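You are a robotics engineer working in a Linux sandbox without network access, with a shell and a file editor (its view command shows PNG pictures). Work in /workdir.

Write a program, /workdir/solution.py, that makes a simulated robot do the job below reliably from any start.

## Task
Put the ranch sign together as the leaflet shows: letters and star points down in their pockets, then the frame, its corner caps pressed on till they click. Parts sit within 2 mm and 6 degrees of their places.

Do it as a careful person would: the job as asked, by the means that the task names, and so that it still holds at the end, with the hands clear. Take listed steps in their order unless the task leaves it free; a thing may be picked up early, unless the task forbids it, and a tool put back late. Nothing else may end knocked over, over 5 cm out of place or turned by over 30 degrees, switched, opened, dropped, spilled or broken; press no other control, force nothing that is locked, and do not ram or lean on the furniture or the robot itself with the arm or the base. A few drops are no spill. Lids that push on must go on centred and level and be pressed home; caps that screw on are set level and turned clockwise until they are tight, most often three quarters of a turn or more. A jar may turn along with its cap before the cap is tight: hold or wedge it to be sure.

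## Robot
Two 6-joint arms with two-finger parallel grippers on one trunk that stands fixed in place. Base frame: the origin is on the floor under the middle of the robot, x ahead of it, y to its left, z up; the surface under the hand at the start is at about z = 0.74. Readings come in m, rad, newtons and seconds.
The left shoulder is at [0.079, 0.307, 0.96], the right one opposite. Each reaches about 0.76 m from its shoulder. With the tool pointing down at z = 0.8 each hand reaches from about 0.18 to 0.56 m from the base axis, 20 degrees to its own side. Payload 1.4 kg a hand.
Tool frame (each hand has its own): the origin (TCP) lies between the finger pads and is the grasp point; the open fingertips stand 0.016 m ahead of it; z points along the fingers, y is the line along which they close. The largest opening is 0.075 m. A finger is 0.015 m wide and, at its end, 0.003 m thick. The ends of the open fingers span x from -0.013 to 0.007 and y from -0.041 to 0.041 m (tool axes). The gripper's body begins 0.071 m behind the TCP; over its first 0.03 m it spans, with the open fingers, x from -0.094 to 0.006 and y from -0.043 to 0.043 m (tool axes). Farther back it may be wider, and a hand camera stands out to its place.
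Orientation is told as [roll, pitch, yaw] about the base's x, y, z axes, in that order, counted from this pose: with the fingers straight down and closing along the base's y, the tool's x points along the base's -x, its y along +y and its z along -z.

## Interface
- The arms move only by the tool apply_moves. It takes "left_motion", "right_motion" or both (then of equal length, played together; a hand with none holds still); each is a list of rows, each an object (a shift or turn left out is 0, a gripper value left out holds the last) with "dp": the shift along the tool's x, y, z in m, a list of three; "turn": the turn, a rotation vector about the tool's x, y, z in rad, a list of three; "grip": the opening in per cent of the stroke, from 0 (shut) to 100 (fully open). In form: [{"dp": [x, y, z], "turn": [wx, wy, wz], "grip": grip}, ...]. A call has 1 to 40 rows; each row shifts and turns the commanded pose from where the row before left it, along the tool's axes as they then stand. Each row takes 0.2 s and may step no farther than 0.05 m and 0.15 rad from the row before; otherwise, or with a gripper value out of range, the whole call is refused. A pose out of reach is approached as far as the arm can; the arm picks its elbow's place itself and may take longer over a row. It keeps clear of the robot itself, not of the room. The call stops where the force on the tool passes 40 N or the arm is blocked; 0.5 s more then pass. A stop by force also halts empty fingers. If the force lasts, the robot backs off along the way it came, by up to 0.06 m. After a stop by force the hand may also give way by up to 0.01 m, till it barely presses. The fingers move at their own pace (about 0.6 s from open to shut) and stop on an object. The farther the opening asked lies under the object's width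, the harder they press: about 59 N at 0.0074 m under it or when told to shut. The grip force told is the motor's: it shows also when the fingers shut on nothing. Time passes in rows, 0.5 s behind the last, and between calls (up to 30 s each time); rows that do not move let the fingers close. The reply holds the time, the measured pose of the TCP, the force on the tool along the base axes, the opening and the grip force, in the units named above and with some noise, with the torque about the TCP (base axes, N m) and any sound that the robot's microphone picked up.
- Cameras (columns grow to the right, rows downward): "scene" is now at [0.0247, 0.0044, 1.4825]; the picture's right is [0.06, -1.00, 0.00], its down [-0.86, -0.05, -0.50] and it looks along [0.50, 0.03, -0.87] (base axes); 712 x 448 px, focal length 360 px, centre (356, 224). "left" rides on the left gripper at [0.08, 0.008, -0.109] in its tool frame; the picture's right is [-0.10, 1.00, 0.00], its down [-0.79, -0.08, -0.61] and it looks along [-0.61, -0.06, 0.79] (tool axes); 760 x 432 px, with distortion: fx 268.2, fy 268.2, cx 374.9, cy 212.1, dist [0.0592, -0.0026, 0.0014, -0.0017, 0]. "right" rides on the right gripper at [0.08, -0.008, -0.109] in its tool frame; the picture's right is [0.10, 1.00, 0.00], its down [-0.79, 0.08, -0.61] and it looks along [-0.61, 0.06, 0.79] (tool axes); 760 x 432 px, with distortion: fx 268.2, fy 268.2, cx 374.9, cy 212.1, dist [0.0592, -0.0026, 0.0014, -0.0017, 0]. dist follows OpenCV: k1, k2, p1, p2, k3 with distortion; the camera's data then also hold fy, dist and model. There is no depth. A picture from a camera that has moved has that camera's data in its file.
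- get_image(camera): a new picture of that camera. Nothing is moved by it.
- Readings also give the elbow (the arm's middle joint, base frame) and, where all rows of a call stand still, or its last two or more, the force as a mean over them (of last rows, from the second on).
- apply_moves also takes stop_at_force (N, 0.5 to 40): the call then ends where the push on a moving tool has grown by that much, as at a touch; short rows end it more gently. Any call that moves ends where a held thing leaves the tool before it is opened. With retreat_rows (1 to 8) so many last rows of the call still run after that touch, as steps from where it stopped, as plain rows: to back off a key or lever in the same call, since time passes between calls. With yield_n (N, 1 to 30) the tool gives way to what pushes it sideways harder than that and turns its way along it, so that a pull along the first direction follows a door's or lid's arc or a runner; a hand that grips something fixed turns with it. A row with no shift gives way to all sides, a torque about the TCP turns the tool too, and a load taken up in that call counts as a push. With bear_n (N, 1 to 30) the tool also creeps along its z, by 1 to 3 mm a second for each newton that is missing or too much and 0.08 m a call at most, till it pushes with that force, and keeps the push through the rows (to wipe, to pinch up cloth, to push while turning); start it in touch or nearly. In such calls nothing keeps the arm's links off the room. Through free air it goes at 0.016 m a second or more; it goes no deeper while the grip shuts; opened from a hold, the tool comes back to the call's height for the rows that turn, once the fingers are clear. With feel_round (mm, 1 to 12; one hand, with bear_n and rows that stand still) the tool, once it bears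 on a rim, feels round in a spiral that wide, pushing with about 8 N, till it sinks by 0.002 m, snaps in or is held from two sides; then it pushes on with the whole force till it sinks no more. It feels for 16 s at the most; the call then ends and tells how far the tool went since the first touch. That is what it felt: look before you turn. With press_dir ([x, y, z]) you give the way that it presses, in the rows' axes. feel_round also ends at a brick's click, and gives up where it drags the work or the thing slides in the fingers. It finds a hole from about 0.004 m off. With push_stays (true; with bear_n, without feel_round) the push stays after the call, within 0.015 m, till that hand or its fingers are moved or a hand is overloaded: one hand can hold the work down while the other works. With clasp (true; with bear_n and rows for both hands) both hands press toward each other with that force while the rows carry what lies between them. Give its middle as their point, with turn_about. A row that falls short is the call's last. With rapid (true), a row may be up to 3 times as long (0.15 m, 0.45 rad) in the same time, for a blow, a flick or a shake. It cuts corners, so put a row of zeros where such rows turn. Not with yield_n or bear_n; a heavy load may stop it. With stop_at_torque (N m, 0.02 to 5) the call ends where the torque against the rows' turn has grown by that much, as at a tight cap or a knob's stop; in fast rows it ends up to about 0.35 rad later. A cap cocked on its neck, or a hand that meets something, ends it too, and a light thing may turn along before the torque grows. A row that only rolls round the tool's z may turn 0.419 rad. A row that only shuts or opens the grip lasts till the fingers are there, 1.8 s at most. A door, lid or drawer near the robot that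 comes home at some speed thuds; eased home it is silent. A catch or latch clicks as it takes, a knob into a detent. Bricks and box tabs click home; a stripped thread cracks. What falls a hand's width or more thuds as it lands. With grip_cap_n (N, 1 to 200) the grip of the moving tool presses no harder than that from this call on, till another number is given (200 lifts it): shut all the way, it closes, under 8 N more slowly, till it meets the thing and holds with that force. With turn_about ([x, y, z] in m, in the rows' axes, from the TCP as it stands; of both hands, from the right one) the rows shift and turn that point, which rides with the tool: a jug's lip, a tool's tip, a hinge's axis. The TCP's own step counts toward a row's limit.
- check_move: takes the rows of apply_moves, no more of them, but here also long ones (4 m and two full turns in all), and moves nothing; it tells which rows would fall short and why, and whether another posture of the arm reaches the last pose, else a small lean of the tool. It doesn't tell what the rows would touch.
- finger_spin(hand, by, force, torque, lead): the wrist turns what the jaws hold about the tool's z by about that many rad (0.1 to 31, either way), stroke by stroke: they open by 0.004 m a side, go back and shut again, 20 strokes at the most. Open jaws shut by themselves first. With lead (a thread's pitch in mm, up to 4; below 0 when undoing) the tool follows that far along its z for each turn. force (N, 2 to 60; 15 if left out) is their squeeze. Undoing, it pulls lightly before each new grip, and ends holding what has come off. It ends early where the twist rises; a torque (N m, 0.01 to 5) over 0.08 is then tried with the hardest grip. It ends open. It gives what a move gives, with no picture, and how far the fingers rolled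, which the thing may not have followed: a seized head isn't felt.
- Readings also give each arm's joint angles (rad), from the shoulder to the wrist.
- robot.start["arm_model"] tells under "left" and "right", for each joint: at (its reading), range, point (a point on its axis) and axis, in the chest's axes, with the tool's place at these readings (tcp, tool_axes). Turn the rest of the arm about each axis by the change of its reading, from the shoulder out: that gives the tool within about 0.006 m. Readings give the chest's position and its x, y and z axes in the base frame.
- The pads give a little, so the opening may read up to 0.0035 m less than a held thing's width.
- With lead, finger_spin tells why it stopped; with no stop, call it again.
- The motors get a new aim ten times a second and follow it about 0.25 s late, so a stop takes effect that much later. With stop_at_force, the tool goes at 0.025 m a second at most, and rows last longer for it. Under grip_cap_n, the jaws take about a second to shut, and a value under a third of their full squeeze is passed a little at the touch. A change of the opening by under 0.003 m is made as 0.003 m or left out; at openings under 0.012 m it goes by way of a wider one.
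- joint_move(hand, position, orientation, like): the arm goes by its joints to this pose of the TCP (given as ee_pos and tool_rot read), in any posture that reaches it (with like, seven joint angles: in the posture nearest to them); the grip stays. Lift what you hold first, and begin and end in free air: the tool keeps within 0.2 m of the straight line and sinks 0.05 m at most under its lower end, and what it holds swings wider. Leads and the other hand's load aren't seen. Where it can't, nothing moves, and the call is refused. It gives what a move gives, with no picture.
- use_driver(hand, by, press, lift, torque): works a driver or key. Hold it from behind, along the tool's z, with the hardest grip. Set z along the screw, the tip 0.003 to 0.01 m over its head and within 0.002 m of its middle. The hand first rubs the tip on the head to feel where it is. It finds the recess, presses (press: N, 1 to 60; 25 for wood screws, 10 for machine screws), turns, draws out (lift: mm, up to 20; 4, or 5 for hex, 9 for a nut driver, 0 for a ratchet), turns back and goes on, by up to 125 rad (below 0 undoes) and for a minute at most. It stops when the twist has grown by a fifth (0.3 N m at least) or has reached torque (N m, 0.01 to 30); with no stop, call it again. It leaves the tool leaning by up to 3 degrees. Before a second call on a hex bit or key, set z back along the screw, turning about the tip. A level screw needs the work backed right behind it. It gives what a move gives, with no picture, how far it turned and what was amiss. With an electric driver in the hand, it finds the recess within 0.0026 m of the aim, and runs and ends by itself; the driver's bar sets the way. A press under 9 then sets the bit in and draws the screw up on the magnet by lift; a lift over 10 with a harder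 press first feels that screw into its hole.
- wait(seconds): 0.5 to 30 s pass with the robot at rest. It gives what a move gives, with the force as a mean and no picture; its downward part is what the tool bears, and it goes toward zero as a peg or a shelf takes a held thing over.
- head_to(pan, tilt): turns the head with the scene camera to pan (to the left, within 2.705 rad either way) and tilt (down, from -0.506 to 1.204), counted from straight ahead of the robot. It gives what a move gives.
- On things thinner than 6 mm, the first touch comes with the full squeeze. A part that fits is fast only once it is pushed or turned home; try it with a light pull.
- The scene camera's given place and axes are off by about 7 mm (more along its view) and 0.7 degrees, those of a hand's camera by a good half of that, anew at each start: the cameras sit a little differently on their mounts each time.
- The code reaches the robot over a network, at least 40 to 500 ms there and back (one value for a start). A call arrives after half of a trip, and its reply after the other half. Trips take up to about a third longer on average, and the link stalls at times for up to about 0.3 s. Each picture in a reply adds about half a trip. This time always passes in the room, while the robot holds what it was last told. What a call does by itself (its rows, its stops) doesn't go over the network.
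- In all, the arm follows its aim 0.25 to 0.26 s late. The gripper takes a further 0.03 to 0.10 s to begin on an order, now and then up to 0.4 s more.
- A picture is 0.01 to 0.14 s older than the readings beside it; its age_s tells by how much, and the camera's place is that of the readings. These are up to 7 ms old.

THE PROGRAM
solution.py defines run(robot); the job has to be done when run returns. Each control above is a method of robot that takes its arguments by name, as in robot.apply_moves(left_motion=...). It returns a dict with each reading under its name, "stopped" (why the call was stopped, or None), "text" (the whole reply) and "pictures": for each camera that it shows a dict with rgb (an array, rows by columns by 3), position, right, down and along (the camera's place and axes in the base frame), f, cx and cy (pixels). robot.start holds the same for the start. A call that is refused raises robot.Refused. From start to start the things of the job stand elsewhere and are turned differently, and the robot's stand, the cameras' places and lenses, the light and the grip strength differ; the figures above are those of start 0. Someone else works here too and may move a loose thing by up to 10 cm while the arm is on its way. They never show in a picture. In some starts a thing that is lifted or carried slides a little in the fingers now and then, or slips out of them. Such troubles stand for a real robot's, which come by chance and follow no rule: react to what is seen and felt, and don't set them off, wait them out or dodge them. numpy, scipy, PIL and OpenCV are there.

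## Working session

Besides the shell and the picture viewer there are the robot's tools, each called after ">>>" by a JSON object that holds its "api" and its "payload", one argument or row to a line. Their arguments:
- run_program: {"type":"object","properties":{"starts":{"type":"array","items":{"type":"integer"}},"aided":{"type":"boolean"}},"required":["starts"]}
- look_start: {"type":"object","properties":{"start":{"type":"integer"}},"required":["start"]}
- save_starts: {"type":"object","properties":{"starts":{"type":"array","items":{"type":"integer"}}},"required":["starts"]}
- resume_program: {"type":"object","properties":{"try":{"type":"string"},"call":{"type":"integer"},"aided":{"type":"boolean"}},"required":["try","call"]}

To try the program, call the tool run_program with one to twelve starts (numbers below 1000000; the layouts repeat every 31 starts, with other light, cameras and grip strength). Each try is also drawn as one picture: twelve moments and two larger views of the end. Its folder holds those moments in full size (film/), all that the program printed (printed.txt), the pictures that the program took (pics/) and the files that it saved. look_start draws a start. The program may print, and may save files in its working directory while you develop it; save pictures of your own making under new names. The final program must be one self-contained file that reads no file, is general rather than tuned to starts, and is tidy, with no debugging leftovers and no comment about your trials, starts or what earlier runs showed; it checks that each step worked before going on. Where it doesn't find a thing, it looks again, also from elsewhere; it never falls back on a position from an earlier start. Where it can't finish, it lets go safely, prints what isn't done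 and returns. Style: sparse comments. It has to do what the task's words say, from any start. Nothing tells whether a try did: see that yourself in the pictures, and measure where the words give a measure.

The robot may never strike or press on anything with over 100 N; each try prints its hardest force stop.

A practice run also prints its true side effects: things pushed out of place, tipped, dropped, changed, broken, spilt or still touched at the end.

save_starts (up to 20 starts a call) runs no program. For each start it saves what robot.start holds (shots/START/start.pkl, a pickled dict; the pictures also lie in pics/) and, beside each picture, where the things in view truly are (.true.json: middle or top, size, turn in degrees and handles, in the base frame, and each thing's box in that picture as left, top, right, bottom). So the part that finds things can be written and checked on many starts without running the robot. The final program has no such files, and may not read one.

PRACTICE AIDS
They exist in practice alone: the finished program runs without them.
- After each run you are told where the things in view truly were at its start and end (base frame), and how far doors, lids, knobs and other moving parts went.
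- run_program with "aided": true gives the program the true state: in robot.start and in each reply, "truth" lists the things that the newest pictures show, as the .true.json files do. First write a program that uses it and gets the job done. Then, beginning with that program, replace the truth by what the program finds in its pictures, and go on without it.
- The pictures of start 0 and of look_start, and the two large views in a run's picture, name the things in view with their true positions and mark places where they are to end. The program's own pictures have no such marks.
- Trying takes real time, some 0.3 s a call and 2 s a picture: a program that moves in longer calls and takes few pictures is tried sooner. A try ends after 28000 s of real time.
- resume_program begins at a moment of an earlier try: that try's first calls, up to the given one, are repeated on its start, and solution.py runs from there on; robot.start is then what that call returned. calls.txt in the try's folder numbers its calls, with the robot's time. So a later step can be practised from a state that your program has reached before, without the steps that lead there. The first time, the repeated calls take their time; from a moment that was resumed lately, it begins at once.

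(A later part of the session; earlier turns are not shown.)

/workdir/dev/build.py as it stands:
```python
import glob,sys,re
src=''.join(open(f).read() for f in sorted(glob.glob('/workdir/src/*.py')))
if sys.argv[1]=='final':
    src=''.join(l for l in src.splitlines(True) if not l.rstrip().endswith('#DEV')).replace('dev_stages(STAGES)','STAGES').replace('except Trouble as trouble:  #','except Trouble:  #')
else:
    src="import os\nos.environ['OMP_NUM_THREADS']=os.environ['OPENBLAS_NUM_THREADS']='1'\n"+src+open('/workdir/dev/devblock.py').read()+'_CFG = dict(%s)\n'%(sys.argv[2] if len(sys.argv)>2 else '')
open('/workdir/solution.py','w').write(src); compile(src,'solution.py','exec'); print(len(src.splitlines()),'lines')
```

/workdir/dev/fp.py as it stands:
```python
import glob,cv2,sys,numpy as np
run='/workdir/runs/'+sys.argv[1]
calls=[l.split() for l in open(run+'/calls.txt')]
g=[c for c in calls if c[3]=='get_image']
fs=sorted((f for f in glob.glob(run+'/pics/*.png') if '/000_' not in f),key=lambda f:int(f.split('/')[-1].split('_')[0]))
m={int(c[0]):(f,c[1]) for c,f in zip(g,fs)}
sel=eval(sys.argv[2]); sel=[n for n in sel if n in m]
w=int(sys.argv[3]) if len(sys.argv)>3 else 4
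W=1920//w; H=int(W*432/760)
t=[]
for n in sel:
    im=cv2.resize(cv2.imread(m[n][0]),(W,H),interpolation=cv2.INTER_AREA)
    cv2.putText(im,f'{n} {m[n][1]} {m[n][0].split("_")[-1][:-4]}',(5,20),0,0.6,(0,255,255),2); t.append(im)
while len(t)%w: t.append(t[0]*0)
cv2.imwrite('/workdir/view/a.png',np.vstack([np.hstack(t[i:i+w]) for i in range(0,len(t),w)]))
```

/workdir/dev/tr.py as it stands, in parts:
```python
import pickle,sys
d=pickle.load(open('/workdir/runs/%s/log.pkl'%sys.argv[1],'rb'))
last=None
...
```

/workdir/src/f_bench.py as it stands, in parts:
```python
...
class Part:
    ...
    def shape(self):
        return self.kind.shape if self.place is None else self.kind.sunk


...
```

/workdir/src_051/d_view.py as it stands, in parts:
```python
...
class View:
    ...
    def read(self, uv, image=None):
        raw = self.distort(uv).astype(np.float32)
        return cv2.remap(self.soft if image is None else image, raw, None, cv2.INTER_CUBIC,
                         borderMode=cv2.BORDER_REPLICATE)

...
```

```bash
cd /workdir; for r in runs/057_*; do echo == $r; sed 's/np.float64//g; s/ at 0\.[0-9]* -\?0\.[0-9]* turn -\?[0-9.]*//g' $r/out.txt | grep -v 'inspected .* 1 1$' | cut -c1-330; done
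```

```text
== runs/057_start270
look [0.394 0.158] 18 2 True []
5 short rail left lean 0 to 0 #6 b0.90/1179 d14.7 #8 b0.88/1264 d1.1 #10 b0.88/861 d1.5 #12 b0.91/1031 d1.4 calibrated left 4
#14 b0.81/415 d2.9 p0.99/416 [ 4.3 -0.5 -0.4] over [-0.4 -1. 0.5] #17 p0.87/342 [ 0.1 0. -0.1] miss [-1.4 -0.8 -0.1] w-0.3 w-0.7 
  try 0 #22 b0.86/1093 d3.5 h0.74 [-0.9 0.1 -0.8 -0.6 -1.1 -0.1] (-5.2 2.1 0.2) (-2.4 -1.6 0.3) S(3.8 1.7 -4.9) (2.3 0.4 -9.9) (0.8 0.1 -6.0) (-0.8 -1.5 -15.1) end [-0.8 -0.8 8.1 -0.5 0.7 0.4] HOME
#32 b0.82/1266 d1.6 s0.90/621 rise 27.8 #34 b0.82/963 d1.8 s0.77/249 rise 6.6 inspected short rail 0 1
#36 b0.44/421 d1.8 s0.62/375 rise 16.0 inspected short rail 0 1
LOOSE short rail TRUTH z0.7790 tilt 8
  LEFT False TRUTH z0.7790 tilt 8
72 EXAMINE short rail [0.4 0.01] #38 b0.89/566 d1.1 r [((0.26), 10), ((0.24), 9), ((0.22), 0), ((0.15), 9)] lean 0.79 9 hung 0.68 is 0 TRUTH z0.7790 tilt 8
76 short rail left lean 0 to 0 #40 b0.74/893 d2.6 p0.89/400 [1.4 1.1 0.2] over [-0.2 -0.5 0.9] #43 p0.67/265 [-0.1 -0.1 0.1] miss [-1.5 0.6 0.3] w-0.1 w-0.7 
  try 0 #49 b0.79/992 d0.9 h0.73 [ 0.4 -0. -2. -0.7 -1.7 -0.5] (-6.2 1.4 -0.3) S(4.2 1.3 -2.5) (1.9 1.0 -11.5) (0.9 0.0 -10.6) (1.1 -1.8 -21.4) end [ 1.1 -1.2 2.2 -0.3 0.5 0.3] HOME
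#58 b0.77/1117 d1.5 s0.85/348 rise 0.1   LEFT True TRUTH z0.7660 tilt 0
118 short rail left lean -15 to 1 #60 b0.95/209 d1.3 p0.99/333 [ 4. 0.1 -0.5] over [-0.6 -0.3 -0.8] #63 p0.81/263 [ 0.2 -0.5 -0.1] miss [-2.3 0.9 -1.2] miss [-0.5 -1.7 -1. ] w-0.1 w-0.5 
  try 0 #69 b0.89/1241 d1.2 h0.63|0.64 [-0.5 -0.1 -0.9 -0.1 0.1 -0.4] (-4.7 -0.0 -2.1) S(4.2 -0.1 -5.2) (2.1 -0.5 -12.0) (1.0 0.1 -6.4) (1.0 0.7 -18.5) end [1. 0.8 5.9 0.1 0. 0.1] HOME
#78 b0.72/1023 d1.6 s0.81/339 rise 22.2 #80 b0.76/946 d1.3 s0.60/216 rise 3.8 inspected short rail 0 1
#82 b0.69/608 d0.6 s0.64/221 rise 23.1 inspected short rail 0 1
LOOSE short rail TRUTH z0.7790 tilt 7
  LEFT False TRUTH z0.7790 tilt 7
174 EXAMINE short rail [0.393 0.301] #84 b0.85/986 d1.3 r [((0.57), 0), ((0.5), 10), ((0.27), 9), ((0.23), 9)] lean 0.85 7 hung 0.83 is 0 TRUTH z0.7790 tilt 7
177 short rail left lean 0 to 1 #86 b0.77/1111 d1.0 p0.84/369 [ 0.1 -0.1 -0. ] over [-0.7 0.1 -0. ] #89 p0.80/316 [ 0. -0. 0.] miss [-0.9 0.3 0. ] w-0.1 w-0.7 
  try 0 #95 b0.77/1095 d0.8 h0.65|0.64 [-0.6 0.1 0.2 0. -1.5 -0.3] (-9.2 0.4 -1.4) (-2.9 0.3 -1.0) S(3.2 -0.1 -3.6) (2.7 -0.7 -9.8) (1.0 0.1 -9.0) (1.6 -0.6 -23.2) end [ 1.6 -0.2 0.6 0.2 0.4 0.2] HOME
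#105 b0.77/1296 d0.9 s0.86/341 rise -1.8   LEFT True TRUTH z0.7660 tilt 0
look [0.394 0.158] 18 2 True []
242 long rail left lean 0 to 0 #118 b0.95/675 d1.2 p0.99/407 [-0.9 -1.8 0.5] over [-0.9 -1. 0.1] #121 p0.82/252 [-0.2 0.2 0.1] miss [-1.1 -0.7 -0.3] w-0.1 w-0.5 
  try 0 #126 b0.73/1112 d2.6 h0.66|0.66 [-1.1 -0.2 0.4 -0. 0.2 -0.2] (-6.4 -2.6 -0.8) (-2.3 0.6 -1.4) S(3.1 0.5 -5.7) (1.9 0.3 -14.4) (1.8 0.3 -9.6) (-0.4 1.5 -12.3) end [-0.5 1.7 2.4 0.3 0.7 0.1] HOME
#136 b0.61/1060 d2.7 s0.87/276 rise 15.8 #138 b0.51/566 d1.2 s0.65/651 rise 18.0 inspected long rail 0 1
(resync [-0.3 -0.8 -3.3 0.2 2.5 -1.3] )
#143 b0.40/514 d2.4 s0.50/483 rise 17.1 inspected long rail 0 1
LOOSE long rail TRUTH z0.7750 tilt 3
  LEFT False TRUTH z0.7750 tilt 3
305 EXAMINE long rail [0.5 0.157] #145 b0.63/491 d1.3 r [((0.66), 0), ((0.49), 12), ((0.42), 11), ((0.42), 11)] hung 0.72 is 0 TRUTH z0.7750 tilt 3
309 long rail left lean -15 to 0 #147 b0.86/934 d2.6 p0.88/227 [-0.6 0.1 0.1] over [ 0.5 0.8 -0.1] #150 p0.70/176 [-0.1 0.1 0. ] miss [-1.3 1.4 -0.6] w-0.1 w-0.5 
351 long rail left lean -15 to 1 #166 b0.87/514 d2.0 p1.00/310 [-0.5 1.1 -0.4] over [-0.4 -0.5 -0.4] #169 p0.87/271 [ 0. 0. -0.1] miss [-0.8 0. -0.7] w-0.1 w-0.5 
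  try 0 #174 b0.72/849 d0.3 h0.45|0.46 [-0.1 -0.4 -1.4 0.1 2.2 0.3] (-5.1 -0.4 0.2) S(2.4 0.1 -1.2) (1.3 -0.0 -8.6) (1.0 -0.5 -7.8) (-0.3 0.7 -12.8) end [-0.4 0.3 2.5 0.2 0.5 -0.1] HOME
#187 b0.39/553 d2.3 s0.72/712 rise 15.0 inspected long rail 0 1
#189 b0.63/1089 d1.9 s0.68/526 rise 14.5 inspected long rail 0 1
LOOSE long rail TRUTH z0.7750 tilt 3
  LEFT False TRUTH z0.7750 tilt 3
407 EXAMINE long rail [0.287 0.157] #191 b0.76/856 d1.4 r [((0.81), 0), ((0.71), 12), ((0.41), 11), ((0.36), 11)] hung 0.86 is 0 TRUTH z0.7750 tilt 3
411 long rail right lean 0 to 1 #194 b0.69/1134 d13.3 #196 b0.76/1231 d1.0 #198 b0.71/1044 d1.3 #200 b0.71/1090 d1.4 calibrated right 4
#202 b0.59/1089 d1.7 p0.94/422 [0.5 0.5 0.2] over [-0.6 -0.6 -1. ] #205 p0.68/229 [-0.1 0. 0. ] miss [-1.4 0. -0.5] w0.0 w-0.5 

real 680 cpu 42 clock 491.0
== runs/057_start273
look [0.432 0.159] 18 2 True []
4 short rail left lean 0 to 0 #6 b0.91/1015 d15.3 #8 b0.86/1240 d3.0 #10 b0.89/869 d1.3 #12 b0.93/1065 d2.3 calibrated left 4
#14 b0.89/761 d1.3 p0.95/396 [ 5.1 2.4 -0.8] over [-1.6 -1.2 0.1] #17 p0.81/307 [-0. -0.1 -0.1] miss [-1.9 -0.3 0.3] w-0.4 w-0.9 
  try 0 #22 b0.84/1064 d1.6 h0.76 [-1.6 0.1 0.4 -0.3 -0.1 0.2] (-3.3 1.7 -0.3) S(3.6 2.2 -3.1) (2.2 0.5 -10.6) (1.2 0.3 -4.4) (-0.6 -1.6 -15.5) end [-0.6 -0.9 7.8 -0.6 0.7 0.4] HOME
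#31 b0.67/1045 d2.2 s0.91/623 rise 25.7 #33 b0.74/921 d1.7 s0.66/207 rise 14.9 inspected short rail 0 1
#35 b0.48/455 d1.9 s0.40/323 rise 8.7 inspected short rail 0 1
LOOSE short rail TRUTH z0.7790 tilt 8
  LEFT False TRUTH z0.7790 tilt 8
73 EXAMINE short rail [0.433 0.01 ] #37 b0.82/658 d1.3 r [((0.47), 0), ((0.34), 10), ((0.27), 9), ((0.19), 9)] lean 0.62 9 hung 0.56 is 0 TRUTH z0.7790 tilt 8
77 short rail left lean 0 to 0 #39 b0.75/947 d2.7 p0.90/392 [1.9 1.4 0.5] over [-0.7 0.2 0.3] #42 p0.73/281 [-0.2 -0.1 0. ] miss [-1.2 0.4 0.2] w-0.2 w-0.6 
  try 0 #48 b0.76/966 d0.9 h0.76 [ 1.3 0. -1.2 -0.6 -1.3 0. ] (-6.4 2.1 -1.6) (-3.6 -0.3 -1.2) S(4.6 2.6 -4.4) (2.7 0.4 -13.3) (1.1 0.5 -12.9) (0.8 -1.6 -23.1) end [ 0.8 -1.4 0.6 -0.4 0.5 0.1] HOME
#58 b0.74/1090 d1.7 s0.90/351 rise 0.1   LEFT True TRUTH z0.7660 tilt 0
126 short rail left lean 0 to 1 #60 b0.94/522 d2.2 p0.97/415 [2.6 4.5 0.5] over [-0. -0.7 -3.5] #63 p0.68/258 [ 0.1 -0.2 0. ] miss [-0.7 -0.2 -2.6] miss [-0.3 -3.1 -2.2] miss [-1.6 0.8 1.9] w-0.4 w-0.6 
  try 0 #70 b0.80/1145 d1.2 h0.65|0.62 [-0.1 0.2 -0.6 0. -0.5 -0.2] (-4.4 0.4 -0.9) S(2.2 -0.0 -2.2) (1.5 -0.9 -9.0) (0.0 -0.4 -5.9) (0.3 0.2 -18.3) end [0.3 0.3 5.5 0.2 0.4 0.1] HOME
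#79 b0.69/1180 d1.8 s0.93/387 rise 22.3 #81 b0.72/1014 d0.3 s0.79/469 rise 27.6 inspected short rail 0 1
#83 b0.76/967 d1.0 s0.67/222 rise 15.0 inspected short rail 0 1
LOOSE short rail TRUTH z0.7790 tilt 7
  LEFT False TRUTH z0.7790 tilt 7
185 EXAMINE short rail [0.432 0.308] #85 b0.85/890 d0.8 r [((0.53), 0), ((0.41), 10), ((0.31), 9), ((0.2), 9)] lean 0.77 7 hung 0.75 is 0 TRUTH z0.7790 tilt 7
190 short rail left lean 0 to 1 #87 b0.76/1124 d0.5 p0.83/361 [-0.2 -0.2 -0. ] over [ 0.3 -0.1 -0.2] #90 p0.86/331 [-0. -0.2 -0. ] miss [-0.3 0.3 0.2] w-0.4 w-0.9 
  try 0 #96 b0.78/1121 d1.1 h0.73 [-0.8 0.1 0.9 -0.1 -0.6 0.3] (-4.9 0.9 -1.9) S(2.3 0.1 -2.4) (1.1 -0.9 -12.4) (-0.2 0.6 -10.2) (0.7 0.2 -23.6) end [ 0.7 -0.3 0.5 -0. 0.2 -0.3] HOME
#105 b0.72/1212 d1.2 s0.83/322 rise -1.3   LEFT True TRUTH z0.7660 tilt 0
look [0.432 0.159] 18 2 True []
255 long rail left lean 0 to 0 #118 b0.88/923 d1.5 p0.96/319 [-1.6 2.8 -0.4] over [ 0.2 0.2 -0.4] #121 p0.84/248 [-0.1 0.1 -0.1] miss [-0.6 -1.7 -1.1] w-0.2 w-0.6 
  try 0 #126 b0.72/1146 d3.6 h0.63|0.63 [-1. -0.2 0.7 -0.1 0.1 -0.3] (-5.6 -1.5 -1.0) S(3.3 0.4 -4.8) (2.0 0.4 -13.9) (2.1 1.2 -8.0) (-0.4 2.3 -11.7) end [-0.5 2.9 3.2 0.3 0.6 0.2] HOME
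#135 b0.65/1174 d3.2 s0.86/420 rise 18.4 #137 b0.50/553 d1.3 s0.66/656 rise 17.5 inspected long rail 0 1
(resync [-1. -1.4 -3.4 0.5 2.2 -1.3] )
#142 b0.39/517 d3.3 s0.54/542 rise 17.4 inspected long rail 0 1
LOOSE long rail TRUTH z0.7750 tilt 3
  LEFT False TRUTH z0.7750 tilt 3
320 EXAMINE long rail [0.539 0.158] #144 b0.67/532 d0.9 r [((0.67), 0), ((0.48), 12), ((0.42), 11), ((0.42), 11)] hung 0.74 is 0 TRUTH z0.7750 tilt 3
324 long rail left lean -15 to 0 #146 b0.84/923 d3.7 p0.93/234 [-0.5 -0. 0. ] over [ 2.6 -1.1 2.5] #149 p0.65/159 [-0. 0. 0.1] miss [-1.5 0.8 -3.1] miss [ 0.4 -0.3 -2.1] w-0.2 w-0.4 
371 long rail left lean 0 to 1 #166 b0.71/434 d1.0 p0.95/305 [0.5 3.8 0.7] over [-3. -0.5 -2.1] #169 p0.84/246 [ 0.3 -0.2 0.1] miss [-2. -0.4 -1.4] miss [-1.4 -2.4 0.2] w-0.2 w-0.6 
  try 0 (via 21 0 ) #175 b0.67/1129 d1.1 h0.72 [-1.6 -0.3 -0.3 0. 0. 0. ] (-5.1 -1.8 -0.4) S(2.0 -0.2 -1.0) (1.3 0.0 -7.0) (0.5 -0.4 -6.5) (-0.9 0.3 -11.9) end [-1. 0.6 2.2 -0.1 0.9 0.1] HOME
#184 b0.60/1111 d1.5 s0.92/626 rise 11.3 #186 b0.54/1043 d1.1 s0.60/607 rise 10.5 inspected long rail 0 1
#188 b0.66/1249 d1.5 s0.60/497 rise 8.1 inspected long rail 0 1
LOOSE long rail TRUTH z0.7750 tilt 3
  LEFT False TRUTH z0.7750 tilt 3
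429 EXAMINE long rail [0.328 0.157] #190 b0.70/1174 d1.3 r [((0.62), 0), ((0.45), 11), ((0.43), 11), ((0.41), 12)] lean 0.64 4 hung 0.63 is 0 TRUTH z0.7750 tilt 3
434 long rail right lean 0 to 1 #193 b0.71/1154 d14.9 #195 b0.75/1144 d2.4 #197 b0.76/942 d1.4 #199 b0.74/1101 d1.8 calibrated right 4
#201 b0.58/948 d1.3 p0.88/313 [-1.3 0.9 0.1] over [ 0.3 -0.6 2.3] #204 p0.68/215 [0.2 0.1 0. ] miss [-0.4 -0.3 0.9] w-0.2 w-0.6 

real 694 cpu 41 clock 520.9
```

```bash
cd /workdir/dev; python build.py final; cd ..; awk 'length>120' solution.py | wc -l; grep -n "DEV\|note(\|truth\|dev_" solution.py | head; python -m pyflakes solution.py 2>&1 | head; cp -r src src_058; cp solution.py final_058.py; diff final_051.py solution.py | grep '^[<>]' | wc -l
```

```text
2268 lines
0
python3.13: No module named pyflakes
84
```

>>> {"api": "run_program", "payload": {
  "starts": [244,245,246,247,248,301]
}}

```text
start 244: the program ran to its end; ended at 806 s after 415 calls; force stops 0; side effects: none; picture: runs/058_start244/film.png
truly, at the start (base frame, m): wooden r letter middle [0.23, -0.151, 0.749], turned -144.0 degrees; wooden a letter middle [0.318, -0.383, 0.749], turned -92.0 degrees; wooden n letter middle [0.422, -0.304, 0.749], turned 152.0 degrees; wooden c letter middle [0.468, -0.145, 0.749], turned -82.0 degrees; wooden h letter middle [0.24, -0.252, 0.749], turned -51.0 degrees; star point middle [0.619, -0.337, 0.751], turned 113.0 degrees; star point middle [0.553, -0.037, 0.751], turned -82.0 degrees; star point middle [0.495, -0.242, 0.751], turned -84.0 degrees; star point middle [0.408, -0.418, 0.751], turned -36.0 degrees; star point middle [0.475, -0.419, 0.751], turned -26.0 degrees; short frame rail middle [0.43, 0.332, 0.748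], turned -6.0 degrees; long frame rail middle [0.411, 0.443, 0.748], turned -1.0 degrees; short frame rail middle [0.399, 0.388, 0.748], turned 0.0 degrees; long frame rail middle [0.399, 0.579, 0.748], turned 6.0 degrees; corner cap middle [0.525, -0.186, 0.748], turned 158.0 degrees; corner cap middle [0.567, -0.164, 0.748], turned 180.0 degrees
truly, at the end (base frame, m): wooden r letter middle [0.331, 0.202, 0.762], turned -90.0 degrees; wooden a letter middle [0.332, 0.151, 0.762], turned -90.0 degrees; wooden n letter middle [0.332, 0.1, 0.762], turned 90.0 degrees; wooden c letter middle [0.332, 0.049, 0.762], turned -90.0 degrees; wooden h letter middle [0.332, -0.002, 0.762], turned 90.0 degrees; star point middle [0.425, 0.072, 0.764], turned -162.0 degrees; star point middle [0.445, 0.099, 0.764], turned -90.0 degrees; star point middle [0.424, 0.127, 0.764], turned -17.0 degrees; star point middle [0.393, 0.116, 0.764], turned 54.0 degrees; star point middle [0.392, 0.083, 0.764], turned 126.0 degrees; short frame rail middle [0.386, -0.05, 0.766], turned 0.0 degrees; long frame rail middle [0.489, 0.1, 0.766], turned -90.0 degrees; short frame rail middle [0.386, 0.249, 0.766], turned 0.0 degrees; long frame rail middle [0.283, 0.1, 0.766], turned -90.0 degrees; corner cap middle [0.489, -0.049, 0.783], turned -3.0 degrees; corner cap middle [0.283, 0.249, 0.783], turned -100.0 degrees

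start 245: the program ran to its end; ended at 943 s after 408 calls; force stops 0; side effects: none; picture: runs/058_start245/film.png
truly, at the start (base frame, m): wooden r letter middle [0.409, -0.521, 0.749], turned 55.0 degrees; wooden a letter middle [0.461, -0.255, 0.749], turned -14.0 degrees; wooden n letter middle [0.632, -0.501, 0.749], turned 86.0 degrees; wooden c letter middle [0.544, -0.331, 0.749], turned -22.0 degrees; wooden h letter middle [0.339, -0.297, 0.749], turned -7.0 degrees; star point middle [0.535, -0.503, 0.751], turned 79.0 degrees; star point middle [0.373, -0.384, 0.751], turned -95.0 degrees; star point middle [0.564, -0.256, 0.751], turned 47.0 degrees; star point middle [0.64, -0.306, 0.751], turned -131.0 degrees; star point middle [0.596, -0.191, 0.751], turned 15.0 degrees; short frame rail middle [0.444, 0.232, 0.748], turned 4.0 degrees; long frame rail middle [0.466, 0.353, 0.748], turned 3.0 degrees; short frame rail middle [0.437, 0.296, 0.748], turned 178.0 degrees; long frame rail middle [0.406, 0.502, 0.748], turned -156.0 degrees; corner cap middle [0.475, -0.401, 0.748], turned 89.0 degrees; corner cap middle [0.366, -0.433, 0.748], turned 65.0 degrees
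truly, at the end (base frame, m): wooden r letter middle [0.381, 0.102, 0.762], turned -90.0 degrees; wooden a letter middle [0.381, 0.051, 0.762], turned -90.0 degrees; wooden n letter middle [0.381, 0.0, 0.762], turned 90.0 degrees; wooden c letter middle [0.381, -0.051, 0.762], turned -90.0 degrees; wooden h letter middle [0.381, -0.102, 0.762], turned 90.0 degrees; star point middle [0.475, 0.028, 0.764], turned -18.0 degrees; star point middle [0.442, 0.017, 0.764], turned 53.0 degrees; star point middle [0.442, -0.017, 0.764], turned 126.0 degrees; star point middle [0.494, 0.0, 0.764], turned -90.0 degrees; star point middle [0.474, -0.027, 0.764], turned -162.0 degrees; short frame rail middle [0.436, 0.149, 0.766], turned 0.0 degrees; long frame rail middle [0.332, 0.0, 0.766], turned -90.0 degrees; short frame rail middle [0.435, -0.149, 0.766], turned -180.0 degrees; long frame rail middle [0.538, 0.0, 0.766], turned 90.0 degrees; corner cap middle [0.332, -0.149, 0.783], turned 9.0 degrees; corner cap middle [0.333, 0.149, 0.783], turned 15.0 degrees

start 246: the program ran to its end; ended at 1056 s after 497 calls; force stops 0; side effects: none; picture: runs/058_start246/film.png
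truly, at the start (base frame, m): wooden r letter middle [0.739, -0.162, 0.749], turned -149.0 degrees; wooden a letter middle [0.314, -0.033, 0.749], turned -43.0 degrees; wooden n letter middle [0.368, -0.24, 0.749], turned 76.0 degrees; wooden c letter middle [0.365, -0.15, 0.749], turned 132.0 degrees; wooden h letter middle [0.34, -0.303, 0.749], turned -89.0 degrees; star point middle [0.54, -0.348, 0.751], turned -77.0 degrees; star point middle [0.633, -0.285, 0.751], turned 132.0 degrees; star point middle [0.581, -0.415, 0.751], turned 114.0 degrees; star point middle [0.503, -0.216, 0.751], turned 95.0 degrees; star point middle [0.287, -0.162, 0.751], turned -143.0 degrees; short frame rail middle [0.453, 0.328, 0.748], turned -10.0 degrees; long frame rail middle [0.545, 0.445, 0.748], turned 4.0 degrees; short frame rail middle [0.47, 0.393, 0.748], turned 1.0 degrees; long frame rail middle [0.49, 0.597, 0.748], turned -144.0 degrees; corner cap middle [0.399, -0.294, 0.748], turned 9.0 degrees; corner cap middle [0.497, -0.148, 0.748], turned 171.0 degrees
truly, at the end (base frame, m): wooden r letter middle [0.432, 0.202, 0.762], turned -90.0 degrees; wooden a letter middle [0.432, 0.151, 0.762], turned -90.0 degrees; wooden n letter middle [0.432, 0.1, 0.762], turned 90.0 degrees; wooden c letter middle [0.432, 0.049, 0.762], turned -90.0 degrees; wooden h letter middle [0.432, -0.002, 0.762], turned -90.0 degrees; star point middle [0.493, 0.082, 0.764], turned 126.0 degrees; star point middle [0.525, 0.072, 0.764], turned -163.0 degrees; star point middle [0.493, 0.117, 0.764], turned 54.0 degrees; star point middle [0.525, 0.127, 0.764], turned -18.0 degrees; star point middle [0.545, 0.1, 0.764], turned -89.0 degrees; short frame rail middle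 [0.486, 0.249, 0.766], turned 0.0 degrees; long frame rail middle [0.382, 0.1, 0.766], turned -90.0 degrees; short frame rail middle [0.486, -0.05, 0.766], turned 0.0 degrees; long frame rail middle [0.589, 0.1, 0.766], turned 90.0 degrees; corner cap middle [0.589, -0.049, 0.783], turned 39.0 degrees; corner cap middle [0.383, -0.049, 0.783], turned 21.0 degrees

start 247: the program ran to its end; ended at 1038 s after 509 calls; force stops 0; side effects: none; picture: runs/058_start247/film.png
truly, at the start (base frame, m): wooden r letter middle [0.398, -0.303, 0.749], turned 11.0 degrees; wooden a letter middle [0.425, -0.189, 0.749], turned 153.0 degrees; wooden n letter middle [0.398, -0.411, 0.749], turned -20.0 degrees; wooden c letter middle [0.291, -0.224, 0.749], turned -169.0 degrees; wooden h letter middle [0.69, -0.281, 0.749], turned -127.0 degrees; star point middle [0.487, -0.128, 0.751], turned 179.0 degrees; star point middle [0.601, -0.081, 0.751], turned -84.0 degrees; star point middle [0.304, -0.407, 0.751], turned -82.0 degrees; star point middle [0.275, -0.142, 0.751], turned 165.0 degrees; star point middle [0.361, -0.114, 0.751], turned -53.0 degrees; short frame rail middle [0.376, 0.332, 0.748], turned -12.0 degrees; long frame rail middle [0.399, 0.411, 0.748], turned 6.0 degrees; long frame rail middle [0.408, 0.492, 0.748], turned -6.0 degrees; corner cap middle [0.63, -0.177, 0.748], turned -33.0 degrees; corner cap middle [0.507, -0.258, 0.748], turned 109.0 degrees; corner cap middle [0.539, -0.362, 0.748], turned 131.0 degrees
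truly, at the end (base frame, m): wooden r letter middle [0.382, 0.203, 0.762], turned -90.0 degrees; wooden a letter middle [0.381, 0.152, 0.762], turned -90.0 degrees; wooden n letter middle [0.381, 0.1, 0.762], turned 90.0 degrees; wooden c letter middle [0.381, 0.049, 0.762], turned -90.0 degrees; wooden h letter middle [0.381, -0.001, 0.762], turned 90.0 degrees; star point middle [0.474, 0.073, 0.764], turned -162.0 degrees; star point middle [0.494, 0.1, 0.764], turned -90.0 degrees; star point middle [0.442, 0.118, 0.764], turned 54.0 degrees; star point middle [0.474, 0.128, 0.764], turned -19.0 degrees; star point middle [0.442, 0.083, 0.764], turned 125.0 degrees; short frame rail middle [0.436, 0.25, 0.766], turned 0.0 degrees; long frame rail middle [0.332, 0.101, 0.766], turned -90.0 degrees; short frame rail middle [0.435, -0.048, 0.766], turned 0.0 degrees; long frame rail middle [0.538, 0.1, 0.766], turned -90.0 degrees; corner cap middle [0.333, 0.25, 0.783], turned 5.0 degrees; corner cap middle [0.332, -0.048, 0.783], turned 49.0 degrees

start 248: the program ran to its end; ended at 1741 s after 766 calls; force stops 1, the hardest at 40 N; side effects: none; picture: runs/058_start248/film.png
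truly, at the start (base frame, m): wooden r letter middle [0.388, -0.305, 0.749], turned -28.0 degrees; wooden a letter middle [0.414, -0.158, 0.749], turned 118.0 degrees; wooden n letter middle [0.496, -0.222, 0.749], turned 176.0 degrees; wooden c letter middle [0.298, 0.012, 0.749], turned -97.0 degrees; wooden h letter middle [0.301, -0.388, 0.749], turned 150.0 degrees; star point middle [0.457, -0.311, 0.751], turned -25.0 degrees; star point middle [0.548, -0.117, 0.751], turned -91.0 degrees; star point middle [0.667, -0.356, 0.751], turned 26.0 degrees; star point middle [0.335, -0.142, 0.751], turned -59.0 degrees; star point middle [0.688, -0.119, 0.751], turned 162.0 degrees; short frame rail middle [0.525, 0.33, 0.748], turned 180.0 degrees; long frame rail middle [0.531, 0.471, 0.748], turned 7.0 degrees; short frame rail middle [0.501, 0.373, 0.748], turned 1.0 degrees; long frame rail middle [0.551, 0.616, 0.748], turned -162.0 degrees; corner cap middle [0.672, 0.037, 0.748], turned 157.0 degrees; corner cap middle [0.493, -0.39, 0.748], turned 66.0 degrees
truly, at the end (base frame, m): wooden r letter middle [0.431, 0.202, 0.762], turned -89.0 degrees; wooden a letter middle [0.431, 0.151, 0.762], turned -89.0 degrees; wooden n letter middle [0.431, 0.1, 0.762], turned 90.0 degrees; wooden c letter middle [0.432, 0.049, 0.762], turned -89.0 degrees; wooden h letter middle [0.432, -0.002, 0.762], turned -90.0 degrees; star point middle [0.544, 0.1, 0.764], turned -90.0 degrees; star point middle [0.525, 0.128, 0.764], turned -19.0 degrees; star point middle [0.492, 0.083, 0.764], turned 127.0 degrees; star point middle [0.492, 0.117, 0.764], turned 54.0 degrees; star point middle [0.524, 0.073, 0.764], turned -162.0 degrees; short frame rail middle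 [0.485, 0.249, 0.766], turned -180.0 degrees; long frame rail middle [0.382, 0.1, 0.766], turned -90.0 degrees; short frame rail middle [0.486, -0.049, 0.766], turned 0.0 degrees; long frame rail middle [0.589, 0.1, 0.766], turned 90.0 degrees; corner cap middle [0.589, 0.249, 0.783], turned 95.0 degrees; corner cap middle [0.383, 0.249, 0.783], turned -26.0 degrees

start 301: the program ran to its end; ended at 1444 s after 708 calls; force stops 0; side effects: none; picture: runs/058_start301/film.png
truly, at the start (base frame, m): wooden r letter middle [0.295, -0.266, 0.749], turned -54.0 degrees; wooden a letter middle [0.495, -0.088, 0.749], turned -10.0 degrees; wooden n letter middle [0.453, -0.192, 0.749], turned 73.0 degrees; wooden c letter middle [0.362, -0.163, 0.749], turned -59.0 degrees; wooden h letter middle [0.379, -0.27, 0.749], turned 3.0 degrees; star point middle [0.222, -0.062, 0.751], turned -79.0 degrees; star point middle [0.2, 0.047, 0.751], turned -54.0 degrees; star point middle [0.519, -0.284, 0.751], turned -94.0 degrees; star point middle [0.55, 0.002, 0.751], turned 148.0 degrees; star point middle [0.523, -0.196, 0.751], turned -4.0 degrees; short frame rail middle [0.458, 0.41, 0.748], turned 14.0 degrees; long frame rail middle [0.44, 0.491, 0.748], turned 0.0 degrees; short frame rail middle [0.335, 0.621, 0.748], turned 2.0 degrees; long frame rail middle [0.349, 0.548, 0.748], turned 5.0 degrees; corner cap middle [0.225, -0.193, 0.748], turned -87.0 degrees; corner cap middle [0.291, -0.078, 0.748], turned 166.0 degrees
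truly, at the end (base frame, m): wooden r letter middle [0.331, 0.252, 0.762], turned -90.0 degrees; wooden a letter middle [0.332, 0.201, 0.762], turned -90.0 degrees; wooden n letter middle [0.331, 0.15, 0.762], turned 90.0 degrees; wooden c letter middle [0.331, 0.099, 0.762], turned -91.0 degrees; wooden h letter middle [0.331, 0.047, 0.762], turned -90.0 degrees; star point middle [0.424, 0.123, 0.764], turned -162.0 degrees; star point middle [0.392, 0.167, 0.764], turned 54.0 degrees; star point middle [0.424, 0.177, 0.764], turned -18.0 degrees; star point middle [0.392, 0.132, 0.764], turned 125.0 degrees; star point middle [0.444, 0.15, 0.764], turned -90.0 degrees; short frame rail middle [0.385, 0.0, 0.766], turned 0.0 degrees; long frame rail middle [0.489, 0.15, 0.766], turned -90.0 degrees; short frame rail middle [0.385, 0.299, 0.766], turned 0.0 degrees; long frame rail middle [0.282, 0.15, 0.766], turned -90.0 degrees; corner cap middle [0.488, 0.298, 0.783], turned -86.0 degrees; corner cap middle [0.282, 0.299, 0.783], turned 45.0 degrees
```

```bash
cd /workdir; cat > dev/ends.py <<'E'
import glob,cv2,sys,numpy as np
t=[]
for pat in sys.argv[1:]:
  for r in sorted(glob.glob('/workdir/runs/'+pat)):
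    f=sorted(glob.glob(r+'/film/*.png'))[-1]; im=cv2.imread(f); h,w=im.shape[:2]
    b,g,rr=np.moveaxis(im.astype(float),-1,0); m=((rr>1.9*g)&(rr>110)); m[:int(h*.45)]=0; m[:,:int(w*.25)]=0
    y,x=np.median(np.argwhere(m),0).astype(int); H,W=int(h*.16),int(w*.16)
    c=cv2.resize(im[y-int(H*.8):y+int(H*1.2),x-W:x+W],(632,400),interpolation=cv2.INTER_CUBIC)
    cv2.putText(c,r.split('/')[-1]+' '+open(r+'/printed.txt').read()[:30],(5,20),0,.7,(0,255,255),2); t.append(c)
while len(t)%3: t.append(t[0]*0)
cv2.imwrite('/workdir/view/b.png',np.vstack([np.hstack(t[i:i+3]) for i in range(0,len(t),3)]))
E
python dev/ends.py '058_*'; for r in runs/058_*; do echo $r $(awk '$4=="head_to"{printf "%d(%d) ", $2,$1}' $r/calls.txt); done; grep -v "apply_moves$\|get_image$\|head_to$" runs/058_start248/calls.txt
```

```text
runs/058_start244 4(3) 46(29) 263(141) 427(224) 531(275) 638(324)
runs/058_start245 5(3) 219(97) 462(202) 580(251) 602(263) 738(318)
runs/058_start246 4(3) 185(90) 214(102) 292(143) 614(290) 728(341) 846(391)
runs/058_start247 4(3) 280(139) 512(252) 620(301) 732(350) 751(361) 775(374) 921(452)
runs/058_start248 3(3) 134(70) 301(146) 418(202) 534(249) 620(281) 744(331) 859(378) 944(410) 980(423) 1067(456) 1154(488) 1210(512) 1327(567) 1347(579) 1470(634) 1492(644) 1665(729) 1683(736)
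runs/058_start301 4(3) 279(149) 290(154) 331(174) 372(194) 460(237) 621(317) 675(340) 736(364) 800(398) 819(403) 860(423) 900(443) 940(463) 1021(503) 1126(554) 1233(604) 1343(661)
1 1.1 s joint_move
2 2.4 s joint_move
539 1267.1 s joint_move
```

View /workdir/view/b.png

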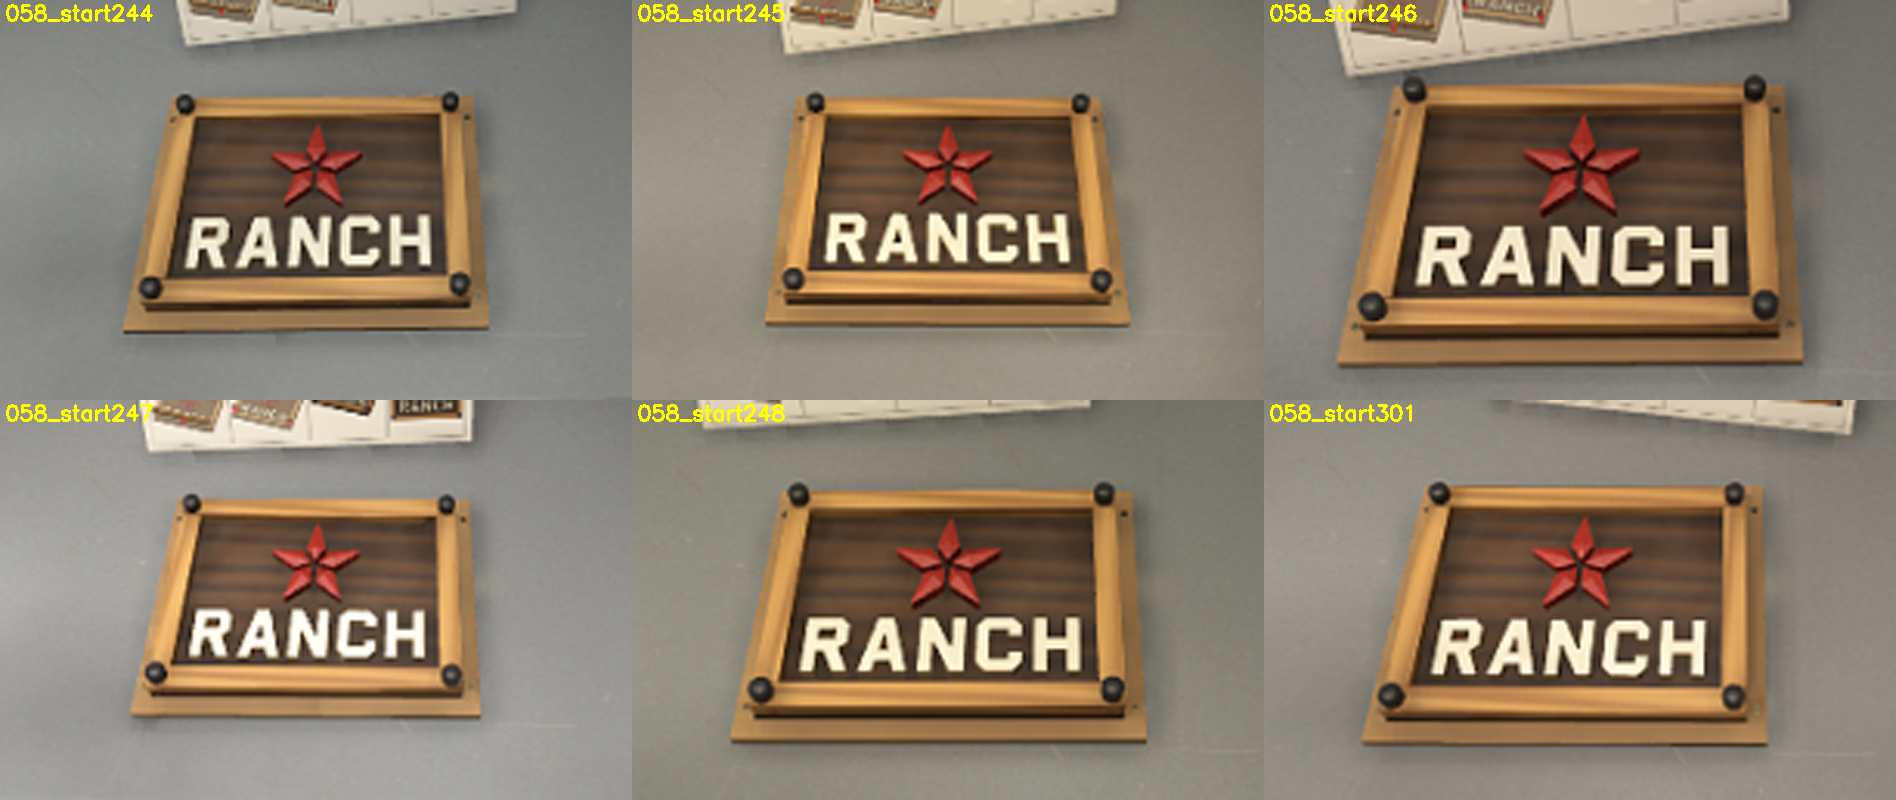

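View /workdir/runs/058_start248/film.png

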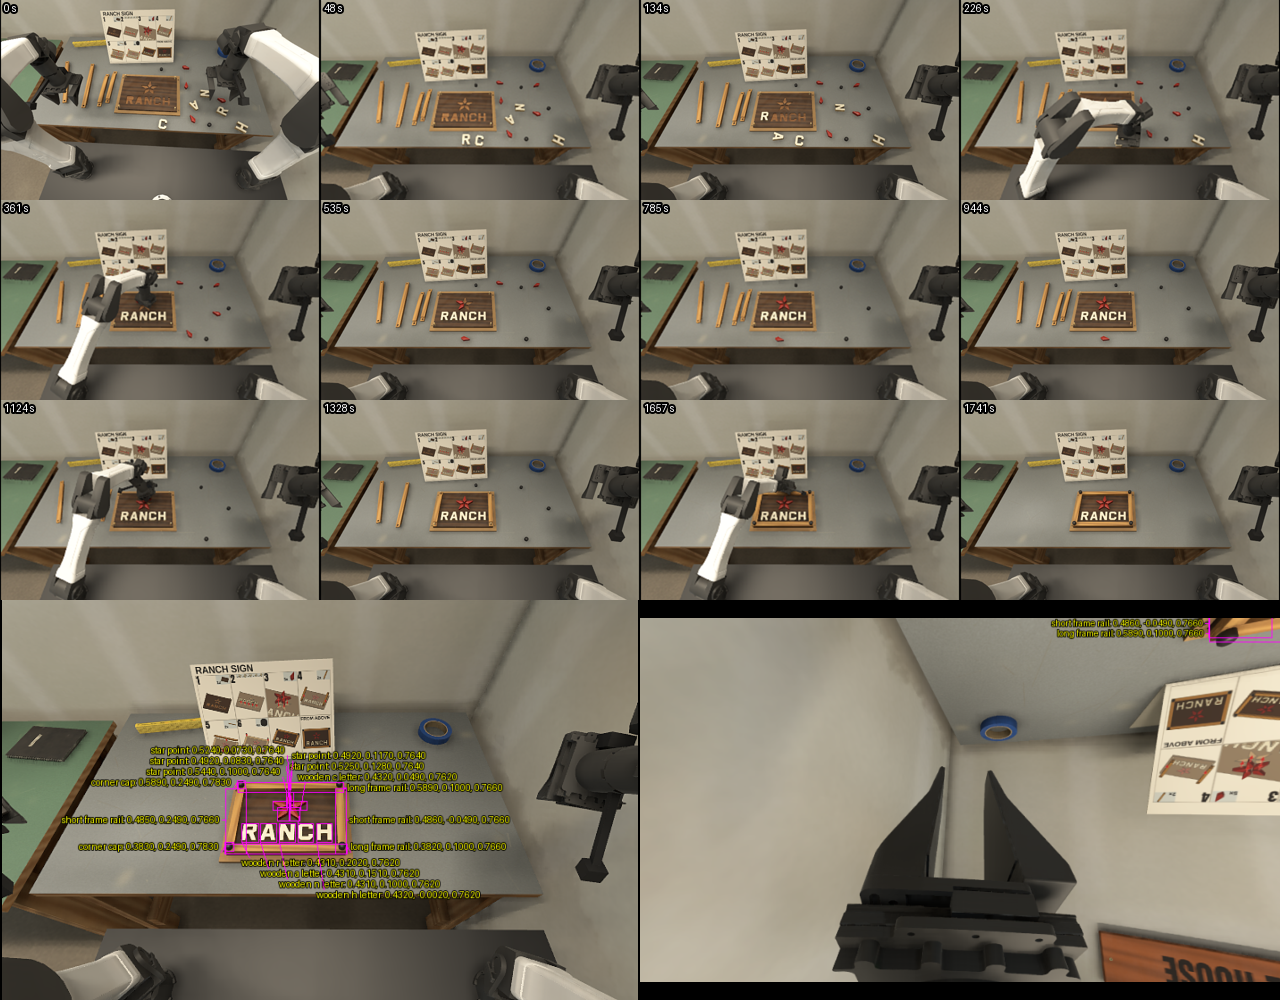

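```bash
cd /workdir; awk '$1>=331 && $1<=512' runs/058_start248/calls.txt | awk '{printf "%s:%s%s ", $1, int($2), substr($4,1,1)} END{print ""}'; python dev/fp.py 058_start248 'range(331,512)' 6
```

```text
331:744h 332:744g 333:749a 334:749g 335:758a 336:758g 337:760a 338:762a 339:762g 340:763a 341:765a 342:767a 343:772a 344:772g 345:775a 346:776a 347:777a 348:779a 349:785a 350:790a 351:791g 352:792a 353:794a 354:796a 355:796g 356:798a 357:799a 358:801a 359:803a 360:807a 361:807g 362:816a 363:817a 364:819a 365:819g 366:828a 367:829a 368:831a 369:831g 370:840a 371:844a 372:845g 373:848a 374:849a 375:850a 376:852a 377:857a 378:859h 379:859g 380:864a 381:864g 382:873a 383:879a 384:879g 385:881a 386:883a 387:884a 388:885g 389:886a 390:888a 391:889a 392:893a 393:893g 394:901a 395:903a 396:904a 397:905g 398:913a 399:914a 400:916a 401:916g 402:925a 403:930a 404:930g 405:933a 406:934a 407:935a 408:937a 409:943a 410:944h 411:944g 412:949a 413:950g 414:961a 415:965a 416:965g 417:967a 418:967g 419:969a 420:973a 421:975a 422:979a 423:980h 424:980g 425:986a 426:986g 427:996a 428:1000a 429:1001g 430:1002a 431:1004a 432:1006a 433:1006g 434:1008a 435:1009a 436:1011a 437:1012a 438:1016a 439:1016g 440:1025a 441:1026a 442:1028a 443:1028g 444:1037a 445:1038a 446:1040a 447:1040g 448:1048a 449:1053a 450:1053g 451:1056a 452:1057a 453:1059a 454:1061a 455:1066a 456:1067h 457:1067g 458:1072a 459:1072g 460:1082a 461:1088a 462:1088g 463:1090a 464:1092a 465:1093a 466:1094g 467:1095a 468:1097a 469:1098a 470:1102a 471:1102g 472:1110a 473:1112a 474:1113a 475:1114g 476:1122a 477:1124a 478:1125a 479:1125g 480:1134a 481:1139a 482:1139g 483:1142a 484:1143a 485:1145a 486:1147a 487:1152a 488:1154h 489:1154g 490:1159a 491:1160g 492:1169a 493:1174a 494:1174g 495:1176a 496:1178a 497:1180a 498:1180g 499:1181a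 500:1183a 501:1185a 502:1188a 503:1189g 504:1197a 505:1198a 506:1199a 507:1201a 508:1201g 509:1204a 510:1204g 511:1208a 512:1210h 
```

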